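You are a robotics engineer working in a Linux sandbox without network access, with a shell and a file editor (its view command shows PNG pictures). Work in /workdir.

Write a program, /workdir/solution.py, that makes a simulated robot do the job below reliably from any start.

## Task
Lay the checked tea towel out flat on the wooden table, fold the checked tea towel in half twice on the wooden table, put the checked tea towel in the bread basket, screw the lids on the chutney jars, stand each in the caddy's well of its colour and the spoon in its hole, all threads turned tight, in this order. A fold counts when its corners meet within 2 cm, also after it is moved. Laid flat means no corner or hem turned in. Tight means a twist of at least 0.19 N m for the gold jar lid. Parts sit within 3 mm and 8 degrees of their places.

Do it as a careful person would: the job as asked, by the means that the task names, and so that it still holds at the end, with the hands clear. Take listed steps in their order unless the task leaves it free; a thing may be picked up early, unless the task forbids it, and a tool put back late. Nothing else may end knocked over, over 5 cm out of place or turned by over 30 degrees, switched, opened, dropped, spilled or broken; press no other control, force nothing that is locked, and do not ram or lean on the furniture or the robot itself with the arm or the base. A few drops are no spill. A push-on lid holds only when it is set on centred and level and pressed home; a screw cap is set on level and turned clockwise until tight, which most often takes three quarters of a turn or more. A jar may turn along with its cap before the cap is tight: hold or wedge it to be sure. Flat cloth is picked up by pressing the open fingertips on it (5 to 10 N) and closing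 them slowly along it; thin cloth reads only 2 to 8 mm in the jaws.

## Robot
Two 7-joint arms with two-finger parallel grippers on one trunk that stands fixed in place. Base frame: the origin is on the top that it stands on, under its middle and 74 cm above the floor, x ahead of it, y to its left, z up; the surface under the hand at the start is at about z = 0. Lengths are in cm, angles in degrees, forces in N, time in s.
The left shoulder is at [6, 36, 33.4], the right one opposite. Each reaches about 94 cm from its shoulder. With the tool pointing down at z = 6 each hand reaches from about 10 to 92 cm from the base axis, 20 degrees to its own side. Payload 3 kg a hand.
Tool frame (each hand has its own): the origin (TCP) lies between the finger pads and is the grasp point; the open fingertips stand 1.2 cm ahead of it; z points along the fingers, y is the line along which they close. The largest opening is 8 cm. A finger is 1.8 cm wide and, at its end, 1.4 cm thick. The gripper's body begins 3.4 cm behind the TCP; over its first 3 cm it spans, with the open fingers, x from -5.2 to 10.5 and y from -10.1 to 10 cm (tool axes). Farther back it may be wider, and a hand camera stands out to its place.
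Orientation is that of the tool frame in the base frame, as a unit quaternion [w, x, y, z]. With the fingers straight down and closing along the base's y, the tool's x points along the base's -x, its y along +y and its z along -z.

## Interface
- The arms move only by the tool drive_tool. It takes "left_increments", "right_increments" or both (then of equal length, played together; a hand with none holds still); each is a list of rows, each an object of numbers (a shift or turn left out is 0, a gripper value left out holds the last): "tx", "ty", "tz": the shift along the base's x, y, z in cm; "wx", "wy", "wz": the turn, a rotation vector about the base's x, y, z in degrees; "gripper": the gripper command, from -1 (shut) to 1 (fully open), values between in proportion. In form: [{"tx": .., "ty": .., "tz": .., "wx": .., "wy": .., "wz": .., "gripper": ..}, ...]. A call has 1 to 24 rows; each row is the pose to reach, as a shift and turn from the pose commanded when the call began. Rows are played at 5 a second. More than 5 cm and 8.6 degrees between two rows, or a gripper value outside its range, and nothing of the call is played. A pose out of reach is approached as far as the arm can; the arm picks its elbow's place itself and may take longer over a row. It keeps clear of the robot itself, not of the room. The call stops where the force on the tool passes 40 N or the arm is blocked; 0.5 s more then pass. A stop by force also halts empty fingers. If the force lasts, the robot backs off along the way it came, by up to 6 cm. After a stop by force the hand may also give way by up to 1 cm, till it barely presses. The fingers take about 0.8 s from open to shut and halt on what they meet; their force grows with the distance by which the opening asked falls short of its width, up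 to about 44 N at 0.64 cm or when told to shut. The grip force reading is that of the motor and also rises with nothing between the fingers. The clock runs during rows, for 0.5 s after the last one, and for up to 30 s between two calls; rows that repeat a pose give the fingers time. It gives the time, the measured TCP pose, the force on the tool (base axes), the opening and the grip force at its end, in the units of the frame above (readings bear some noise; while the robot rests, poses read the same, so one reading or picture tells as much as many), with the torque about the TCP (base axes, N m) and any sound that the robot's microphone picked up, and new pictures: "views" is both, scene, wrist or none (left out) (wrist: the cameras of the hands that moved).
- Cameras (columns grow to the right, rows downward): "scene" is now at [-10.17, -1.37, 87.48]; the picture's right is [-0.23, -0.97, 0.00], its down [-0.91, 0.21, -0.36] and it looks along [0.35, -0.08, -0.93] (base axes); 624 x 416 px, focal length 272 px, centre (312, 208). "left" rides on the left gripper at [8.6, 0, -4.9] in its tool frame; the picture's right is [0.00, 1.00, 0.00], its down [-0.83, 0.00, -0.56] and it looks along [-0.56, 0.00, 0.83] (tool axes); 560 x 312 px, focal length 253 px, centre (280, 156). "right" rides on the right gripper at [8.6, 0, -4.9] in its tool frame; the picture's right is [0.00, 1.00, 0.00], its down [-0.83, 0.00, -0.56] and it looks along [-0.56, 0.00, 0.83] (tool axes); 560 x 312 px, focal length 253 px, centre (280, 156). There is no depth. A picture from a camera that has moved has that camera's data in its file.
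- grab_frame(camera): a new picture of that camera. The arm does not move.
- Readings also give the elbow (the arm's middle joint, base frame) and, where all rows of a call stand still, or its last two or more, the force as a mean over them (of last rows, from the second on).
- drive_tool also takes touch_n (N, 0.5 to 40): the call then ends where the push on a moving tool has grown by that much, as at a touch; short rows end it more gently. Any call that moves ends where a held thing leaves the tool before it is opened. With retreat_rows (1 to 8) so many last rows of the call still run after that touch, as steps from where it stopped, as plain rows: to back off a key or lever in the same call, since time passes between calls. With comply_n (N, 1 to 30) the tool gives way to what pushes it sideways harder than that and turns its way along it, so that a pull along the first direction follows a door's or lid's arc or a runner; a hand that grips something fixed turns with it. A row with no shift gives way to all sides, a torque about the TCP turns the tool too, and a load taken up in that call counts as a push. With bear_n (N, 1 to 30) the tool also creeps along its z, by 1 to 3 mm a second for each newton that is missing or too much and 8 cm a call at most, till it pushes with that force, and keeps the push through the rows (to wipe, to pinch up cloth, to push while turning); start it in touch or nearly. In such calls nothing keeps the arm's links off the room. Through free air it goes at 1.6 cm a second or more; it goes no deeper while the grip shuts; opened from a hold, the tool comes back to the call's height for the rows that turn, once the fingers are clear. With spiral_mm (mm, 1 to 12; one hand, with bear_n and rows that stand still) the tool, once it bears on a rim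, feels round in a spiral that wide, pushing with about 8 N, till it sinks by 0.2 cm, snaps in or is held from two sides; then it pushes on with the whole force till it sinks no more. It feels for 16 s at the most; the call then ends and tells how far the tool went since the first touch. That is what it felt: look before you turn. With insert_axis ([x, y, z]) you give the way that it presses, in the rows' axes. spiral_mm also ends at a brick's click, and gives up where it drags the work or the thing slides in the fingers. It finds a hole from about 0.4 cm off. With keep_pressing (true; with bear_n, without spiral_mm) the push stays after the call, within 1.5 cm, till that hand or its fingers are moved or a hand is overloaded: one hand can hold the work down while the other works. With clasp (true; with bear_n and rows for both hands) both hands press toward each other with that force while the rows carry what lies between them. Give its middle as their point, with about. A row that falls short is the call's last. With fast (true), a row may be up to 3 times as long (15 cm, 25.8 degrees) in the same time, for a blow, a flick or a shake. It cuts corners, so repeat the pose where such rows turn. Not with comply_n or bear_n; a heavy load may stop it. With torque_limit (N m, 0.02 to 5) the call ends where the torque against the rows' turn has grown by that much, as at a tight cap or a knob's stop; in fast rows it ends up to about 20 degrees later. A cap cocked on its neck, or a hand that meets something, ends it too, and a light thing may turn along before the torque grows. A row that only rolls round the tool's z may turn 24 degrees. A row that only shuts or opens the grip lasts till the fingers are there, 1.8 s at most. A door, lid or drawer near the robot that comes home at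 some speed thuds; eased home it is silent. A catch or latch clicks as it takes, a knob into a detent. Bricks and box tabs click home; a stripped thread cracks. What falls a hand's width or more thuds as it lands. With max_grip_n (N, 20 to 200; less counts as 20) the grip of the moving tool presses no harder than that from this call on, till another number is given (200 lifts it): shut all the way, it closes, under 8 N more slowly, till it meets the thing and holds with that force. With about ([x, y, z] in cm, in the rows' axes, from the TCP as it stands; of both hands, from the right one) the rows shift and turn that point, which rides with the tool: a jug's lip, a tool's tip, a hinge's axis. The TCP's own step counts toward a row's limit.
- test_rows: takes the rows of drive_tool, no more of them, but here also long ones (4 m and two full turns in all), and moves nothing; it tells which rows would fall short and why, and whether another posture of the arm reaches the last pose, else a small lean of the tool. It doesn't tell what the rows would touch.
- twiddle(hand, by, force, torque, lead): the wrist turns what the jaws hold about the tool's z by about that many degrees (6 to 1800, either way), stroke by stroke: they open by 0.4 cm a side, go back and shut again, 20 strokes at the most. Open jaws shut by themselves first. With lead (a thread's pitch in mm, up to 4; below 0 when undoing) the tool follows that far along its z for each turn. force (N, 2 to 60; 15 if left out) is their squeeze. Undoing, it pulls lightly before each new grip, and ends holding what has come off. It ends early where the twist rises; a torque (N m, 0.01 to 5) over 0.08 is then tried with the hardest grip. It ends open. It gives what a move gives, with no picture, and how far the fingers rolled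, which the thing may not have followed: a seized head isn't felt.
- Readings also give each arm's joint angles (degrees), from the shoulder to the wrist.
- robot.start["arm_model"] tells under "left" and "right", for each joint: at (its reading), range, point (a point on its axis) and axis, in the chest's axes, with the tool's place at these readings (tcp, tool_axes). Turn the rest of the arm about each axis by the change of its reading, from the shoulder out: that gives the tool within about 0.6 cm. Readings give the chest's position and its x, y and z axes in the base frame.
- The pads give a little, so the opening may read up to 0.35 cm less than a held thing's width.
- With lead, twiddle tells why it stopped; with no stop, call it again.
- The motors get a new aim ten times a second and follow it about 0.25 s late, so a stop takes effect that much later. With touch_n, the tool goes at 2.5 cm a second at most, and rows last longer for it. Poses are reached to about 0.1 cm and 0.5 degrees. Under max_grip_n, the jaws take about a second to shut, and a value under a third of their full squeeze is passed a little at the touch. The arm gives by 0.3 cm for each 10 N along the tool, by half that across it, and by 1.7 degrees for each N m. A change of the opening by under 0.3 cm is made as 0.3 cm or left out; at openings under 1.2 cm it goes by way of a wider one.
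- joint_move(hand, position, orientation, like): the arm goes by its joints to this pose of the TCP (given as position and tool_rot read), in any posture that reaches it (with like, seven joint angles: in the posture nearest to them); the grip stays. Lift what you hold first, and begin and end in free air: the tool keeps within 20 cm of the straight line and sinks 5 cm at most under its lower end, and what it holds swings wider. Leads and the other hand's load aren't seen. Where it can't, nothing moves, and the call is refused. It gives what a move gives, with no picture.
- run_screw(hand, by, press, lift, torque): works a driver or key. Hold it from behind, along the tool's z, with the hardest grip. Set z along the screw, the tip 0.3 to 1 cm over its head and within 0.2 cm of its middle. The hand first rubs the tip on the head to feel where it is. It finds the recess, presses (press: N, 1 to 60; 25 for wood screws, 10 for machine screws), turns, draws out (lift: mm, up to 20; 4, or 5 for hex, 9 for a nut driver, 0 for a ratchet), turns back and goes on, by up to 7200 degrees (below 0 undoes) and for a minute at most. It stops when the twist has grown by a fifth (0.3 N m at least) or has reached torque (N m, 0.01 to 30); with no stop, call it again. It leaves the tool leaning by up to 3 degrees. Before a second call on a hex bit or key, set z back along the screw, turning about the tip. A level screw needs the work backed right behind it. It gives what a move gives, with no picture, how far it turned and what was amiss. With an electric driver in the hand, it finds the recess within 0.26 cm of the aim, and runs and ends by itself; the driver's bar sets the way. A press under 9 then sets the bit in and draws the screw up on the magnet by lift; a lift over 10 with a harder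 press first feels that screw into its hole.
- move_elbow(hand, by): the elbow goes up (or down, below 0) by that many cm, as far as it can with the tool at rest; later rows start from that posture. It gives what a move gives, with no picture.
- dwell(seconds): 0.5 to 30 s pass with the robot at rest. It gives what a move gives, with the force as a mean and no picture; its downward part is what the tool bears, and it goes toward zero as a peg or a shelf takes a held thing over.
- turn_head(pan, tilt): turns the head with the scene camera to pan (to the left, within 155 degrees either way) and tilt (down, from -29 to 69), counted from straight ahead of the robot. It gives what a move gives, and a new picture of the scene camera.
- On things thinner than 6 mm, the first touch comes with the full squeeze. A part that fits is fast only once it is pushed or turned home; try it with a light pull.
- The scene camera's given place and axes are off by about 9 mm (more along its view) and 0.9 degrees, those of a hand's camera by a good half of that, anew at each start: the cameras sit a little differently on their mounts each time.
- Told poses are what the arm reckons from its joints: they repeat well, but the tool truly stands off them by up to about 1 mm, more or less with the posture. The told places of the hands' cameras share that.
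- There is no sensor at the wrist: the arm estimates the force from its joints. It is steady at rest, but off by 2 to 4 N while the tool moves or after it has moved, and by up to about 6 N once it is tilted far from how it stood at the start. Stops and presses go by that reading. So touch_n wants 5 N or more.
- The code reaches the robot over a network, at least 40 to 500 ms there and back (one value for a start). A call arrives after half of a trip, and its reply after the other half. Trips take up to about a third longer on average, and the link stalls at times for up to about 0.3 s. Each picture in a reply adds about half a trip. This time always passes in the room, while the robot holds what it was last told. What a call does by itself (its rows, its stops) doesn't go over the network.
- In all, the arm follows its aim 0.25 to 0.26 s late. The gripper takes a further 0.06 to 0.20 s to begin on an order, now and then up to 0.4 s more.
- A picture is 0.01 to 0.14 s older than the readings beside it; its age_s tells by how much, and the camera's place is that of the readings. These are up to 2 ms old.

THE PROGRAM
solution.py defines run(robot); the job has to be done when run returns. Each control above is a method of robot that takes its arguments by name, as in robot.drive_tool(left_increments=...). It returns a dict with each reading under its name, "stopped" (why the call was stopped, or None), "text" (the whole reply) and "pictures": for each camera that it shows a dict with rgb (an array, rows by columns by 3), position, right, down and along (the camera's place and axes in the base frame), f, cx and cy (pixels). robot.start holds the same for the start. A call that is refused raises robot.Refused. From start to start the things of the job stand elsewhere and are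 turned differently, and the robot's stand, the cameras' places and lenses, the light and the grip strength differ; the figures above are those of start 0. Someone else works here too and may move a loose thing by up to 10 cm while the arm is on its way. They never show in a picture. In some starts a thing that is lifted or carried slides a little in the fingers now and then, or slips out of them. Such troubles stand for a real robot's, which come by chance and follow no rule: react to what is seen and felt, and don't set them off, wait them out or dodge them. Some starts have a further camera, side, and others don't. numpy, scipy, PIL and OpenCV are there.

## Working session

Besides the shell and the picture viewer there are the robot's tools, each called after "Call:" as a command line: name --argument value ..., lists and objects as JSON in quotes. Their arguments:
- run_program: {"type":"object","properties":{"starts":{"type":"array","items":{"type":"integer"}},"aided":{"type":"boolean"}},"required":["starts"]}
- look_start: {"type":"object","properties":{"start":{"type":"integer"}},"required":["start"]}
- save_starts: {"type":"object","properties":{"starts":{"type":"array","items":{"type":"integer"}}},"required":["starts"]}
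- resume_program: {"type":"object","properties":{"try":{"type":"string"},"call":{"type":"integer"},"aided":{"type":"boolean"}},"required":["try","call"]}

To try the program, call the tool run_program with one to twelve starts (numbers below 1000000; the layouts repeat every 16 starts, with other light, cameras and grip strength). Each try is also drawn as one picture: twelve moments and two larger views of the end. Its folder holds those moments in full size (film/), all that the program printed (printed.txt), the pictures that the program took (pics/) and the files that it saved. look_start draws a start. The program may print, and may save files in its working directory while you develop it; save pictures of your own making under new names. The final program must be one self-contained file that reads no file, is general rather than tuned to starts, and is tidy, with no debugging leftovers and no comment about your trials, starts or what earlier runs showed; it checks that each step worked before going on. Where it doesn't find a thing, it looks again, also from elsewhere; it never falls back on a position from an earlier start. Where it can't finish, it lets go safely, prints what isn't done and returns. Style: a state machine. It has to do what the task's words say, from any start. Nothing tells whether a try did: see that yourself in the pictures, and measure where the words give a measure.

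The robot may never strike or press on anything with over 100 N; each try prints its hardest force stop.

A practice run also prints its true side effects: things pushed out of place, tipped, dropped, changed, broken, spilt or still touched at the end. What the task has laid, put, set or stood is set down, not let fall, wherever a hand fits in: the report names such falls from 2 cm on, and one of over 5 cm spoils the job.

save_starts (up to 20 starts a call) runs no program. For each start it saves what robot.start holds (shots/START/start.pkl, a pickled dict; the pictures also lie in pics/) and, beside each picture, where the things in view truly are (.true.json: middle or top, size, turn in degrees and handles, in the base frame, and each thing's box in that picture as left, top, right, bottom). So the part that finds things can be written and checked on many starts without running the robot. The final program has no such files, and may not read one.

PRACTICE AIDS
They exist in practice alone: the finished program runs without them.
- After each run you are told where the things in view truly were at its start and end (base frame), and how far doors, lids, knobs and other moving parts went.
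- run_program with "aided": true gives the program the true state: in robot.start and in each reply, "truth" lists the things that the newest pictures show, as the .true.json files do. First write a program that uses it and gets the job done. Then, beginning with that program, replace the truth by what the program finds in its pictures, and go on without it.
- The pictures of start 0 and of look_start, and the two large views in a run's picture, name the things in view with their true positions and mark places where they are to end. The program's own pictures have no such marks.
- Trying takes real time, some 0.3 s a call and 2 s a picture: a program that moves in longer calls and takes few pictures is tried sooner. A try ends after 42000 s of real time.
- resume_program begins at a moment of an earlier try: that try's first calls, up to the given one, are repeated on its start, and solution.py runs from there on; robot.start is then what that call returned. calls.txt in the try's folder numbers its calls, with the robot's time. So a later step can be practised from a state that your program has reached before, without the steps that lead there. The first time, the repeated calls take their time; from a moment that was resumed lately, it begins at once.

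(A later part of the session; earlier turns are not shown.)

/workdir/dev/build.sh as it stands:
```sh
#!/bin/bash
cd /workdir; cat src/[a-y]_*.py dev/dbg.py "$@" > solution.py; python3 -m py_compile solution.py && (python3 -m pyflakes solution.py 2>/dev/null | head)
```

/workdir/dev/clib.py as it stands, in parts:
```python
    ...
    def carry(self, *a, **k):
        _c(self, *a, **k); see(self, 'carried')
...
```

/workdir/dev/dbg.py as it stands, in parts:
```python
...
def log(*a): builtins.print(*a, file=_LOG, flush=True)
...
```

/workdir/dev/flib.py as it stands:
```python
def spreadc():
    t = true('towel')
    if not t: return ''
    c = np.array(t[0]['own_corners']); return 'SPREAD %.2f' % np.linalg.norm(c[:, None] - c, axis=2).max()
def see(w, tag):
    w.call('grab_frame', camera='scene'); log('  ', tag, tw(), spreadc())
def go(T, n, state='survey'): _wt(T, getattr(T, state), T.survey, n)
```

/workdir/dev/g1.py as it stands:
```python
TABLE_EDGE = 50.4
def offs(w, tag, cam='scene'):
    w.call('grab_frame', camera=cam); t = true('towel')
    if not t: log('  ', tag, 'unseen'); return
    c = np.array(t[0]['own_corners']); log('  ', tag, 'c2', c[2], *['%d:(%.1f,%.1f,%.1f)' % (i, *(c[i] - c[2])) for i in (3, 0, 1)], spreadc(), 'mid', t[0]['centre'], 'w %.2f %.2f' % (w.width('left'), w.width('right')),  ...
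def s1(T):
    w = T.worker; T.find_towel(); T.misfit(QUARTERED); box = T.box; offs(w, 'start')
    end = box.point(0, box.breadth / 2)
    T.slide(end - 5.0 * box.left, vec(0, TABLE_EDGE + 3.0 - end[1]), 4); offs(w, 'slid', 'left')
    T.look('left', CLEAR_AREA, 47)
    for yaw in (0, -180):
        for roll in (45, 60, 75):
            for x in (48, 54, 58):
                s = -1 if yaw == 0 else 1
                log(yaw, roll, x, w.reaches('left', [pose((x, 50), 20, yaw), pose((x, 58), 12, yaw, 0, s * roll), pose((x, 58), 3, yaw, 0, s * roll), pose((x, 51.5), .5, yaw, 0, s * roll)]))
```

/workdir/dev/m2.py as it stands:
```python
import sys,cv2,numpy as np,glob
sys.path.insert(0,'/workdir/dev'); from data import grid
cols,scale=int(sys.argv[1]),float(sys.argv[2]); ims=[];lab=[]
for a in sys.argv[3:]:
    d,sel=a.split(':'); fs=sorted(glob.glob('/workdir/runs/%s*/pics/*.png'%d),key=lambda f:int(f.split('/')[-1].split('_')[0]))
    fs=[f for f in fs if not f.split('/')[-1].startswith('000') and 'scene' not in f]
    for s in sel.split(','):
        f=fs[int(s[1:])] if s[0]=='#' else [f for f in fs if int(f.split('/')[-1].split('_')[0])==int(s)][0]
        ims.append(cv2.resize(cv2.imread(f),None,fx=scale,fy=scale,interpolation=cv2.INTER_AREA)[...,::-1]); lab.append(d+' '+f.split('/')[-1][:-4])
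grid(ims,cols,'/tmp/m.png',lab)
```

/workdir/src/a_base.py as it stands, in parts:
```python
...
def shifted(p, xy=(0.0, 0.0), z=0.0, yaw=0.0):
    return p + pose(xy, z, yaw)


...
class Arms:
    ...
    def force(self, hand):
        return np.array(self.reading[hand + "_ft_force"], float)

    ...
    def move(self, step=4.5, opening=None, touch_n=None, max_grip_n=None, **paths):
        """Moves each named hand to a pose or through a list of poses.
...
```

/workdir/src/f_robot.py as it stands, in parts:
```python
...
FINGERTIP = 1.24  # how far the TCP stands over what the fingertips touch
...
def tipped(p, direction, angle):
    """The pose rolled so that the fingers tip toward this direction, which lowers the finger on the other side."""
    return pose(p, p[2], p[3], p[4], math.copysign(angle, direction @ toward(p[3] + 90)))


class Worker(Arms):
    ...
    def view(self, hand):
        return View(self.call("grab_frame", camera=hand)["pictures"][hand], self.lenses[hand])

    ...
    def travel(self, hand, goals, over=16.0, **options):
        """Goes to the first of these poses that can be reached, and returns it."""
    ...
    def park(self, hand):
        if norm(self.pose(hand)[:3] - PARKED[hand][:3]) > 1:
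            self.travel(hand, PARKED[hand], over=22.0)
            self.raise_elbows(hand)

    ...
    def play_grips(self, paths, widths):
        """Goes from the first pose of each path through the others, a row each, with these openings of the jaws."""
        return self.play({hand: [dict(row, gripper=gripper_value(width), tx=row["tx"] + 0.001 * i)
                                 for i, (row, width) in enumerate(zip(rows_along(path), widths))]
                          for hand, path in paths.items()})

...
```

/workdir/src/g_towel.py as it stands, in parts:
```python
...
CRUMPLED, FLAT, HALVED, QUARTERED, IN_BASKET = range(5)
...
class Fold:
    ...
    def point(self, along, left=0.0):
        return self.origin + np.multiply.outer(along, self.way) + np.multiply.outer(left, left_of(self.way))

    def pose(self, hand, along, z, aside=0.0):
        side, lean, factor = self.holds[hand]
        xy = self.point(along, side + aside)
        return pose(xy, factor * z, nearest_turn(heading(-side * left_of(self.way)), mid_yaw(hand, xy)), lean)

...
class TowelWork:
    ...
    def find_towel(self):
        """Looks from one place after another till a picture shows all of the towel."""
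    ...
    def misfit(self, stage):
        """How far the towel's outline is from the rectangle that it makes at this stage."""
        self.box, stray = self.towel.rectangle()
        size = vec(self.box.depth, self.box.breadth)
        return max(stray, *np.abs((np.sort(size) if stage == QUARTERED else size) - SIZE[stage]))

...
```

View /tmp/m.png

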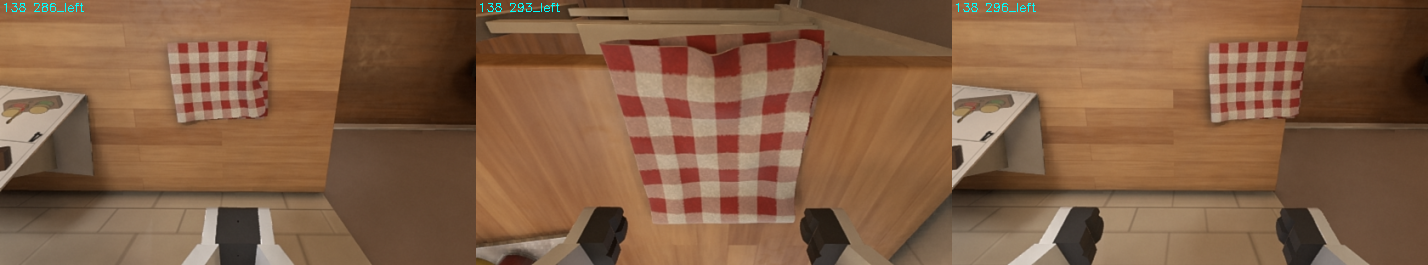

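```bash
cd /workdir; cat >> dev/g1.py <<'EOF'
def s2(T):
    w = T.worker
    for p in (pose((52, 48), 25, -90, -45), pose((52, 56), 15, -90, 10), pose((42, 56), 15, -90, 10)):
        w.move(left=p); w.view('left')
EOF
dev/build.sh dev/clib.py dev/flib.py dev/g1.py src/z_main.py dev/full.py dev/r5.py; echo "135_start29 3 1 258 s2(T)" > dev/resume.txt; echo 0 > dev/variant.txt; sed -n 252,260p runs/138*/calls.txt
```

```text
252 403.4 s drive_tool
253 408.8 s drive_tool
254 410.1 s drive_tool
255 410.2 s grab_frame
256 410.3 s test_rows
257 414.2 s drive_tool
258 414.3 s grab_frame
259 414.6 s test_rows
260 414.6 s test_rows
```

Call:
resume_program --try "138_start29" --call 258 --aided true

```text
start 29: the program ran to its end; ended at 422 s after 6 calls; force stops 0; side effects: none; picture: runs/139_start29/film.png
truly, at the start (base frame, cm): checked tea towel middle [22.6, -24.2, 1.8], its own corners [[19.6, -16.6, 0.1], [14.1, -22.2, 2.0], [29.0, -35.4, 0.3], [36.9, -20.6, 0.1]], 31% lying open; wooden table top [36.9, -26.2, 0.0], turned -90.0 degrees; bread basket top [20.9, -58.8, 0.5], turned -92.0 degrees; wooden caddy middle [21.2, 2.3, 1.2], turned -99.0 degrees; cilantro chutney jar middle [30.9, 23.8, 3.0], turned -78.0 degrees; tomato chutney jar middle [23.3, 22.2, 3.0], turned -78.0 degrees; chutney spoon middle [20.2, 18.2, 6.3], turned -78.0 degrees; gold jar lid middle [15.7, 20.6, 1.1], turned -78.0 degrees; gold jar lid middle [8.0, 18.9, 1.1], turned -78.0 degrees; leaflet middle [62.4, -24.8, 13.3], turned -96.0 degrees; bread basket middle [20.9, -58.8, 2.0], turned -92.0 degrees
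truly, at the end (base frame, cm): checked tea towel middle [52.4, 43.4, 0.4], its own corners [[59.2, 53.5, -0.1], [58.5, 52.8, 1.4], [59.0, 52.2, -1.2], [59.7, 52.8, 0.0]], 26% lying open; wooden table top [36.9, -26.2, 0.0], turned -90.0 degrees; wooden caddy middle [21.2, 2.3, 1.2], turned -99.0 degrees; cilantro chutney jar middle [30.9, 23.8, 3.0], turned -78.0 degrees; tomato chutney jar middle [23.3, 22.2, 3.0], turned -78.0 degrees; chutney spoon middle [20.2, 18.2, 6.3], turned -78.0 degrees; gold jar lid middle [15.7, 20.6, 1.1], turned -78.0 degrees; gold jar lid middle [8.0, 18.9, 1.1], turned -78.0 degrees; bread basket middle [20.9, -58.8, 2.0], turned -92.0 degrees; leaflet middle [62.4, -24.8, 13.3], turned -96.0 degrees; narrow dish middle [19.5, 21.4, 1.3], turned -78.0 degrees
```

```bash
cd /workdir; tail -n +6 runs/139*/log.txt | cut -c1-230; python3 dev/m2.py 3 0.85 139:#-3,#-2,#-1
```

```text
end call 264
```

View /tmp/m.png

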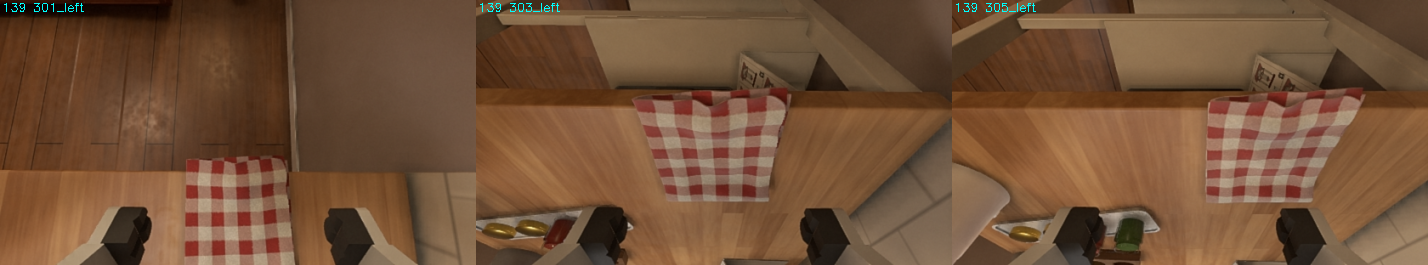

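```bash
cd /workdir; cat >> dev/g1.py <<'EOF'
def s3(T, x=51.5):
    w = T.worker
    g = pose((x, TABLE_EDGE + 1.6), 0.9, 0, 0, -60)
    w.move(left=[pose((x, 50), 20, 0), shifted(g, (0, 7), 10), shifted(g, (0, 5), 0.5)], opening=6.5); offs(w, 'before', 'left')
    w.move(left=shifted(g, z=-0.3), step=1.0, touch_n=8); offs(w, 'in', 'left')
    w.play_grips({'left': [w.pose('left')] + [shifted(g, z=-0.3 * k) for k in (1, .8, .6, .4, .2, 0, 0, 0, 0)]}, [5.5, 4.5, 3.5, 2.6, 1.8, 1.1, .4, 0, 0]); offs(w, 'shut', 'left'); log(w.force('left'))
    w.carry(left=[pose((x, 52), 4, 0, 0, -48), pose((x, 50), 10, 0, 0, -28), pose((x, 45), 16.5, 0, 0, -10), pose((x, 41), 22, 0)], step=2.0); offs(w, 'hang', 'left')
    w.travel('right', pose((x, 20), 12, 90, 50), over=14, opening=8); offs(w, 'seen', 'right')
    w.carry(left=pose((x, 41), 22, -90)); offs(w, 'side', 'right')
EOF
dev/build.sh dev/clib.py dev/flib.py dev/g1.py src/z_main.py dev/full.py dev/r5.py; echo "135_start29 3 1 258 s3(T)" > dev/resume.txt; echo 0 > dev/variant.txt
```

```text
(no output)
```

Call:
resume_program --try "138_start29" --call 258 --aided true

```text
start 29: the program ran to its end; ended at 441 s after 14 calls; force stops 0; side effects: naan towel is still touched; picture: runs/140_start29/film.png
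truly, at the start (base frame, cm): checked tea towel middle [22.6, -24.2, 1.8], its own corners [[19.6, -16.6, 0.1], [14.1, -22.2, 2.0], [29.0, -35.4, 0.3], [36.9, -20.6, 0.1]], 31% lying open; wooden table top [36.9, -26.2, 0.0], turned -90.0 degrees; bread basket top [20.9, -58.8, 0.5], turned -92.0 degrees; wooden caddy middle [21.2, 2.3, 1.2], turned -99.0 degrees; cilantro chutney jar middle [30.9, 23.8, 3.0], turned -78.0 degrees; tomato chutney jar middle [23.3, 22.2, 3.0], turned -78.0 degrees; chutney spoon middle [20.2, 18.2, 6.3], turned -78.0 degrees; gold jar lid middle [15.7, 20.6, 1.1], turned -78.0 degrees; gold jar lid middle [8.0, 18.9, 1.1], turned -78.0 degrees; leaflet middle [62.4, -24.8, 13.3], turned -96.0 degrees; bread basket middle [20.9, -58.8, 2.0], turned -92.0 degrees
truly, at the end (base frame, cm): checked tea towel middle [51.3, 40.6, 13.1], its own corners [[45.7, 38.3, 21.5], [48.7, 41.9, 18.6], [50.5, 33.4, 21.8], [46.8, 37.1, 20.8]], 7% lying open; wooden table top [36.9, -26.2, 0.0], turned -90.0 degrees; bread basket top [20.9, -58.8, 0.5], turned -92.0 degrees; wooden caddy middle [21.2, 2.3, 1.2], turned -99.0 degrees; cilantro chutney jar middle [30.9, 23.8, 3.0], turned -78.0 degrees; tomato chutney jar middle [23.3, 22.2, 3.0], turned -78.0 degrees; chutney spoon middle [20.2, 18.2, 6.3], turned -78.0 degrees; gold jar lid middle [15.7, 20.6, 1.1], turned -78.0 degrees; gold jar lid middle [8.0, 18.9, 1.1], turned -78.0 degrees; narrow dish middle [19.5, 21.4, 1.3], turned -78.0 degrees; leaflet middle [68.1, 21.0, -20.2], turned -90.0 degrees
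```

```bash
cd /workdir; tail -n +6 runs/140*/log.txt | cut -c1-230; python3 dev/m2.py 3 0.85 140:#-6,#-5,#-4,#-3,#-2,#-1
```

```text
   before c2 [59.  52.2 -1.2] 3:(0.7,0.6,1.2) 0:(0.2,1.3,1.1) 1:(-0.5,0.6,2.6) SPREAD 2.71 mid [52.4, 43.4, 0.4] w 6.49 2.71 call 260
   in c2 [59.  52.2 -1.2] 3:(0.7,0.6,1.2) 0:(0.2,1.3,1.1) 1:(-0.5,0.6,2.6) SPREAD 2.71 mid [52.4, 43.4, 0.4] w 6.49 2.71 call 262
   shut c2 [58.9 53.  -0.4] 3:(0.7,0.1,0.9) 0:(0.2,0.8,1.3) 1:(-0.4,-0.5,2.5) SPREAD 2.58 mid [52.4, 43.7, 0.5] w 0.53 2.71 call 264
[-0.1  1.5  5.5]
   hang c2 [59.  41.6 21.8] 3:(-3.7,-5.3,-1.2) 0:(-4.7,-6.2,-0.4) 1:(-8.5,-2.7,-3.4) SPREAD 9.54 mid [51.8, 40.9, 12.9] w 0.44 2.71 call 266
   seen c2 [59.  40.6 21.7] 3:(-2.2,-3.7,-0.6) 0:(-2.9,-4.7,0.2) 1:(-7.9,-2.6,-3.3) SPREAD 8.95 mid [51.9, 40.9, 12.9] w 0.44 8.00 call 270
   side c2 [50.3 33.4 21.8] 3:(-3.5,3.8,-0.9) 0:(-4.6,5.0,-0.3) 1:(-1.7,8.5,-3.1) SPREAD 9.21 mid [51.3, 40.6, 13.1] w 0.44 8.00 call 272
end call 272
```

View /tmp/m.png

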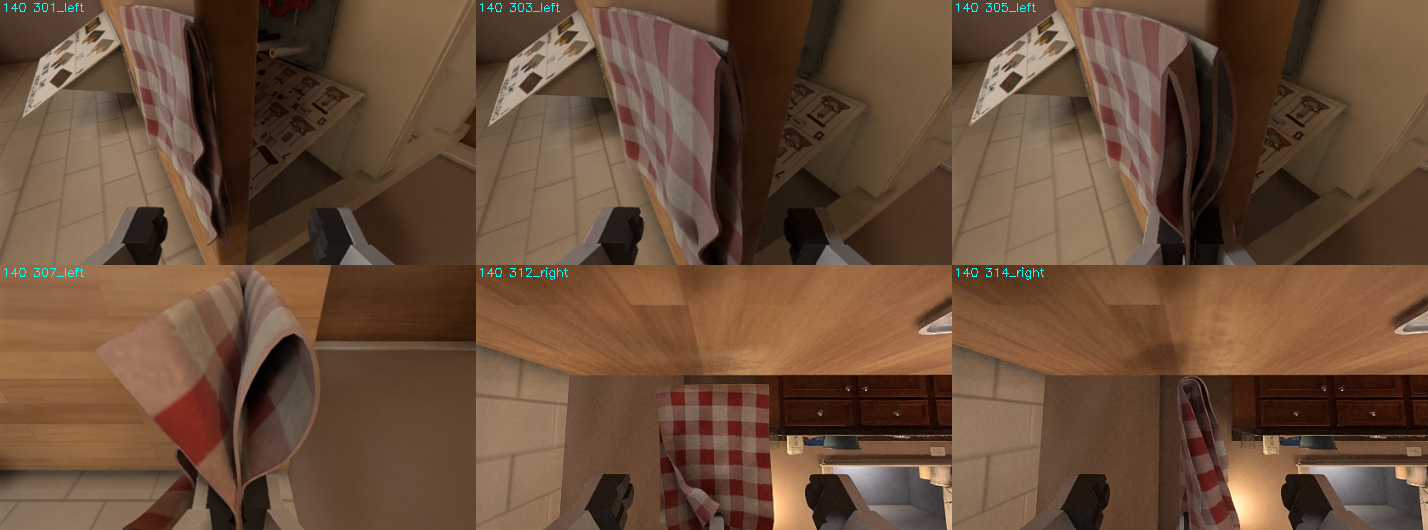

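```bash
cd /workdir
grep -n "spy" -B1 -A4 dev/tp.py | head -40; python3 dev/fold.py 133 | grep -v "^start.*$" | grep "gain\|sket" | head -14
```

```text
1-BOX = {'081': Rectangle(vec(54.82, 24.93), 4.7, 20.2, 16.1), '082': Rectangle(vec(55.98, 24.75), 2.3, 20.2, 16.2)}
2:def spy(w, x, y=44):
3-    for lean in (-56, -48, -40):
4-        try:
5:            w.travel('left', pose((x, y), 7.6, 90, lean), over=14, opening=8); log('spy', lean); return
6-        except Setback as e: log(e)
7-def hang_log(w, hand='right'):
8-    w.call('grab_frame', camera='scene'); c = np.array(true('towel')[0]['own_corners']); p = w.pose(hand)
9-    log('  HANG w%.2f' % w.width(hand), 'len', p[2] - c[:, 2], 'y', c[:, 1] - p[1], 'x', c[:, 0] - p[0])
--
37-    box = BOX[key]
38:    if look: spy(w, box.point(-box.depth / 2, 0)[0] + 1)
39-    tpinch(w, box, look=look, **k); lift_hang(w, box)
  gain@196 w0.38/w0.42 S1.56 base(62.4,33.2) 3(-0.4,0.0|0.4) 0(-1.1,1.1|0.2) 1(-1.2,0.4|0.7)
  sket@233 w0.44 S1.26 base(31.3,-59.7) 3(0.0,0.0|1.0) 0(0.2,1.0|0.9) 1(-0.1,1.1|1.2)
  gain@208 w0.49/w0.66 S1.77 base(60.6,33.3) 3(0.3,-0.2|0.6) 0(-0.2,0.4|0.7) 1(-1.4,-0.7|0.7)
  sket@245 w0.46 S2.82 base(29.4,-66.4) 3(-0.5,0.1|4.1) 0(-1.0,0.9|4.6) 1(-2.2,1.7|4.1)
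  sket@302
  sket@314
  sket@326
  sket@338
  sket@350
  sket@362
  sket@374
  sket@386
  sket@398
  sket@410
```

```bash
cd /workdir; cat >> dev/g1.py <<'EOF'
def lipper(T):
    w = T.worker; T.find_towel(); T.misfit(QUARTERED); box = T.box; w.park('left'); offs(w, 'start')
    f = -box.left; e = box.point(0, -box.breadth / 2); yaw = box.yaw; log('edge', e, yaw)
    def at(s, h, width, roll):
        r = math.radians(roll)
        return tipped(pose(e - (s + width / 2 * math.cos(r) - FINGERTIP * math.sin(r)) * f, h + FINGERTIP * math.cos(r) + (width / 2 + 1.4 * (roll > 0)) * math.sin(r), yaw), -f * np.sign(roll + 1e-6), abs(roll))
    def go(steps, tag):
        w.play_grips({'right': [w.pose('right')] + [at(*s) for s in steps]}, [s[2] for s in steps]); offs(w, tag + ' F%.0f' % w.force('right')[2], 'right')
    return w, at, go
def t1(T):
    w, at, go = lipper(T)
    w.travel('right', at(-1.5, 3, 8, 6), over=14, opening=8)
    go([(-1.5, h, 8, 6) for h in (1.5, .7, .3, .1, .03)], 'down')
    go([(s, .03, 6.5 - s, 6) for s in (-.9, -.3, .2, .6, .6)], 'push')
    go([(s, h, 6.5 - s, 6) for s, h in ((.95, .3), (1.3, .8), (1.65, 1.3))], 'rise')
    go([(s, h, 6.5 - s, 6) for s, h in ((2.2, 1.6), (2.8, 1.7), (3.3, 1.7))], 'over')
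    go([(s, h, 6.5 - s, 6) for s, h in ((2, 1.7), (0, 1.7), (-1, 1.7))], 'back')
EOF
dev/build.sh dev/clib.py dev/flib.py dev/g1.py src/z_main.py dev/full.py dev/r5.py; echo "135_start29 3 1 245 t1(T)" > dev/resume.txt; echo 0 > dev/variant.txt
```

```text
(no output)
```

Call:
resume_program --try "135_start29" --call 245 --aided true

```text
start 29: the program ran to its end; ended at 417 s after 20 calls; force stops 0; side effects: none; picture: runs/141_start29/film.png
truly, at the start (base frame, cm): checked tea towel middle [22.6, -24.2, 1.8], its own corners [[19.6, -16.6, 0.1], [14.1, -22.2, 2.0], [29.0, -35.4, 0.3], [36.9, -20.6, 0.1]], 31% lying open; wooden table top [36.9, -26.2, 0.0], turned -90.0 degrees; bread basket top [20.9, -58.8, 0.5], turned -92.0 degrees; wooden caddy middle [21.2, 2.3, 1.2], turned -99.0 degrees; cilantro chutney jar middle [30.9, 23.8, 3.0], turned -78.0 degrees; tomato chutney jar middle [23.3, 22.2, 3.0], turned -78.0 degrees; chutney spoon middle [20.2, 18.2, 6.3], turned -78.0 degrees; gold jar lid middle [15.7, 20.6, 1.1], turned -78.0 degrees; gold jar lid middle [8.0, 18.9, 1.1], turned -78.0 degrees; leaflet middle [62.4, -24.8, 13.3], turned -96.0 degrees; bread basket middle [20.9, -58.8, 2.0], turned -92.0 degrees
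truly, at the end (base frame, cm): checked tea towel middle [52.4, 25.7, 0.4], its own corners [[59.2, 35.8, 0.5], [58.2, 34.9, 1.9], [59.0, 35.1, 0.1], [59.7, 35.2, 0.5]], 26% lying open; wooden table top [36.9, -26.2, 0.0], turned -90.0 degrees; wooden caddy middle [21.2, 2.3, 1.2], turned -99.0 degrees; cilantro chutney jar middle [30.9, 23.8, 3.0], turned -78.0 degrees; tomato chutney jar middle [23.3, 22.2, 3.0], turned -78.0 degrees; chutney spoon middle [20.2, 18.2, 6.3], turned -78.0 degrees; gold jar lid middle [15.7, 20.6, 1.1], turned -78.0 degrees; gold jar lid middle [8.0, 18.9, 1.1], turned -78.0 degrees; leaflet middle [68.1, 21.0, -20.2], turned -90.0 degrees; narrow dish middle [19.5, 21.4, 1.3], turned -78.0 degrees; grey drying tray middle [40.9, 18.0, -31.8], turned -90.0 degrees; leaflet middle [62.4, -24.8, 13.3], turned -96.0 degrees
```

```bash
cd /workdir; tail -n +6 runs/141*/log.txt | cut -c1-230; python3 dev/m2.py 3 0.85 141:#-5,#-4,#-3,#-2,#-1
```

```text
   look l True [51.96 25.37] 16.1x20.4 y3.1 s0.64 e0.67 (61.0,16.0|0.87) (44.3,14.7|0.87) (43.7,35.3|0.87) 
         open 0.26 top 2.3 [[59.2,35.8,0.5],[58.2,34.9,1.9],[59.0,35.1,0.1],[59.7,35.2,0.5]] SPREAD 2.07
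   start c2 [59.  35.1  0.1] 3:(0.7,0.1,0.4) 0:(0.2,0.7,0.4) 1:(-0.8,-0.2,1.8) SPREAD 2.07 mid [52.4, 25.7, 0.4] w 0.00 2.71 call 252
edge [52.51 15.16] 3.121062801774956
   down F2 c2 [59.  35.1  0.1] 3:(0.7,0.1,0.4) 0:(0.2,0.7,0.4) 1:(-0.8,-0.2,1.8) SPREAD 2.07 mid [52.4, 25.7, 0.4] w 0.00 8.00 call 257
   push F-0 c2 [59.  35.1  0.1] 3:(0.7,0.1,0.4) 0:(0.2,0.7,0.4) 1:(-0.8,-0.2,1.8) SPREAD 2.07 mid [52.4, 25.7, 0.4] w 0.00 5.92 call 259
   rise F-2 c2 [59.  35.1  0.1] 3:(0.7,0.1,0.4) 0:(0.2,0.7,0.4) 1:(-0.8,-0.2,1.8) SPREAD 2.07 mid [52.4, 25.8, 0.5] w 0.00 4.83 call 261
   over F-1 c2 [59.  35.1  0.1] 3:(0.7,0.1,0.4) 0:(0.2,0.8,0.4) 1:(-0.8,-0.2,1.8) SPREAD 2.07 mid [52.4, 26.0, 0.6] w 0.00 3.23 call 263
   back F-0 c2 [59.  35.1  0.1] 3:(0.7,0.1,0.4) 0:(0.2,0.7,0.4) 1:(-0.8,-0.2,1.8) SPREAD 2.07 mid [52.4, 25.7, 0.4] w 0.00 7.52 call 265
end call 265
```

View /tmp/m.png

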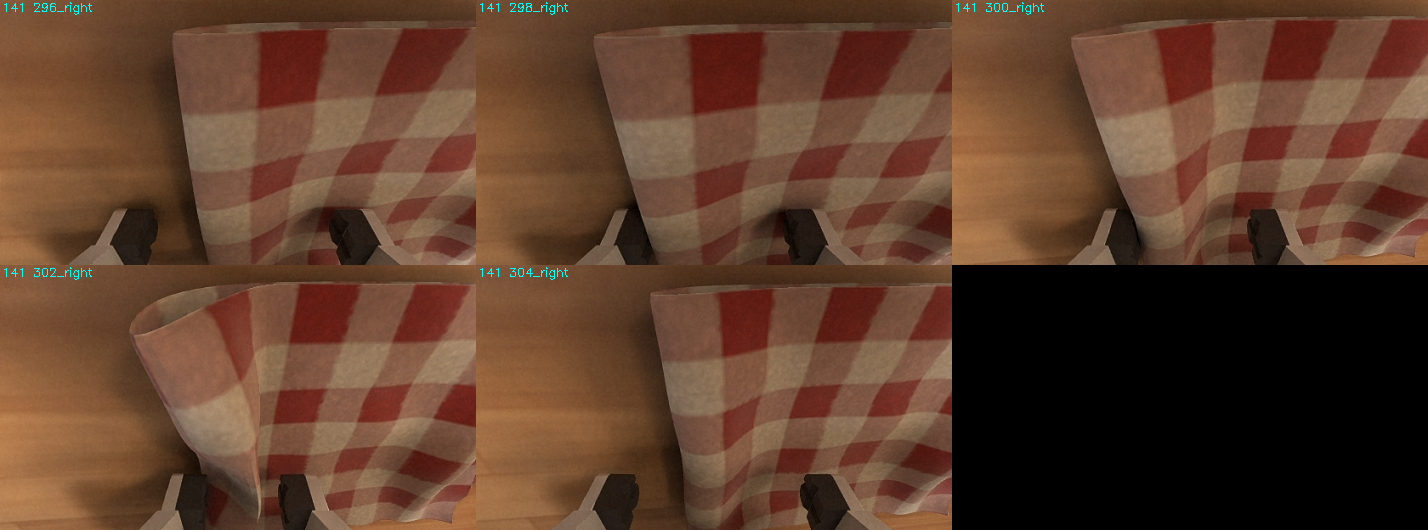

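```bash
cd /workdir && ls && wc -l src/*.py
```

```text
__pycache__
dev
old
pics
runs
shots
solution.py
src
start0
summ.py
  192 src/a_base.py
   97 src/b_view.py
  202 src/c_parts.py
  183 src/d_towel.py
   36 src/e_basket.py
  179 src/f_robot.py
  546 src/g_towel.py
  397 src/h_jars.py
   38 src/z_main.py
 1870 total
```

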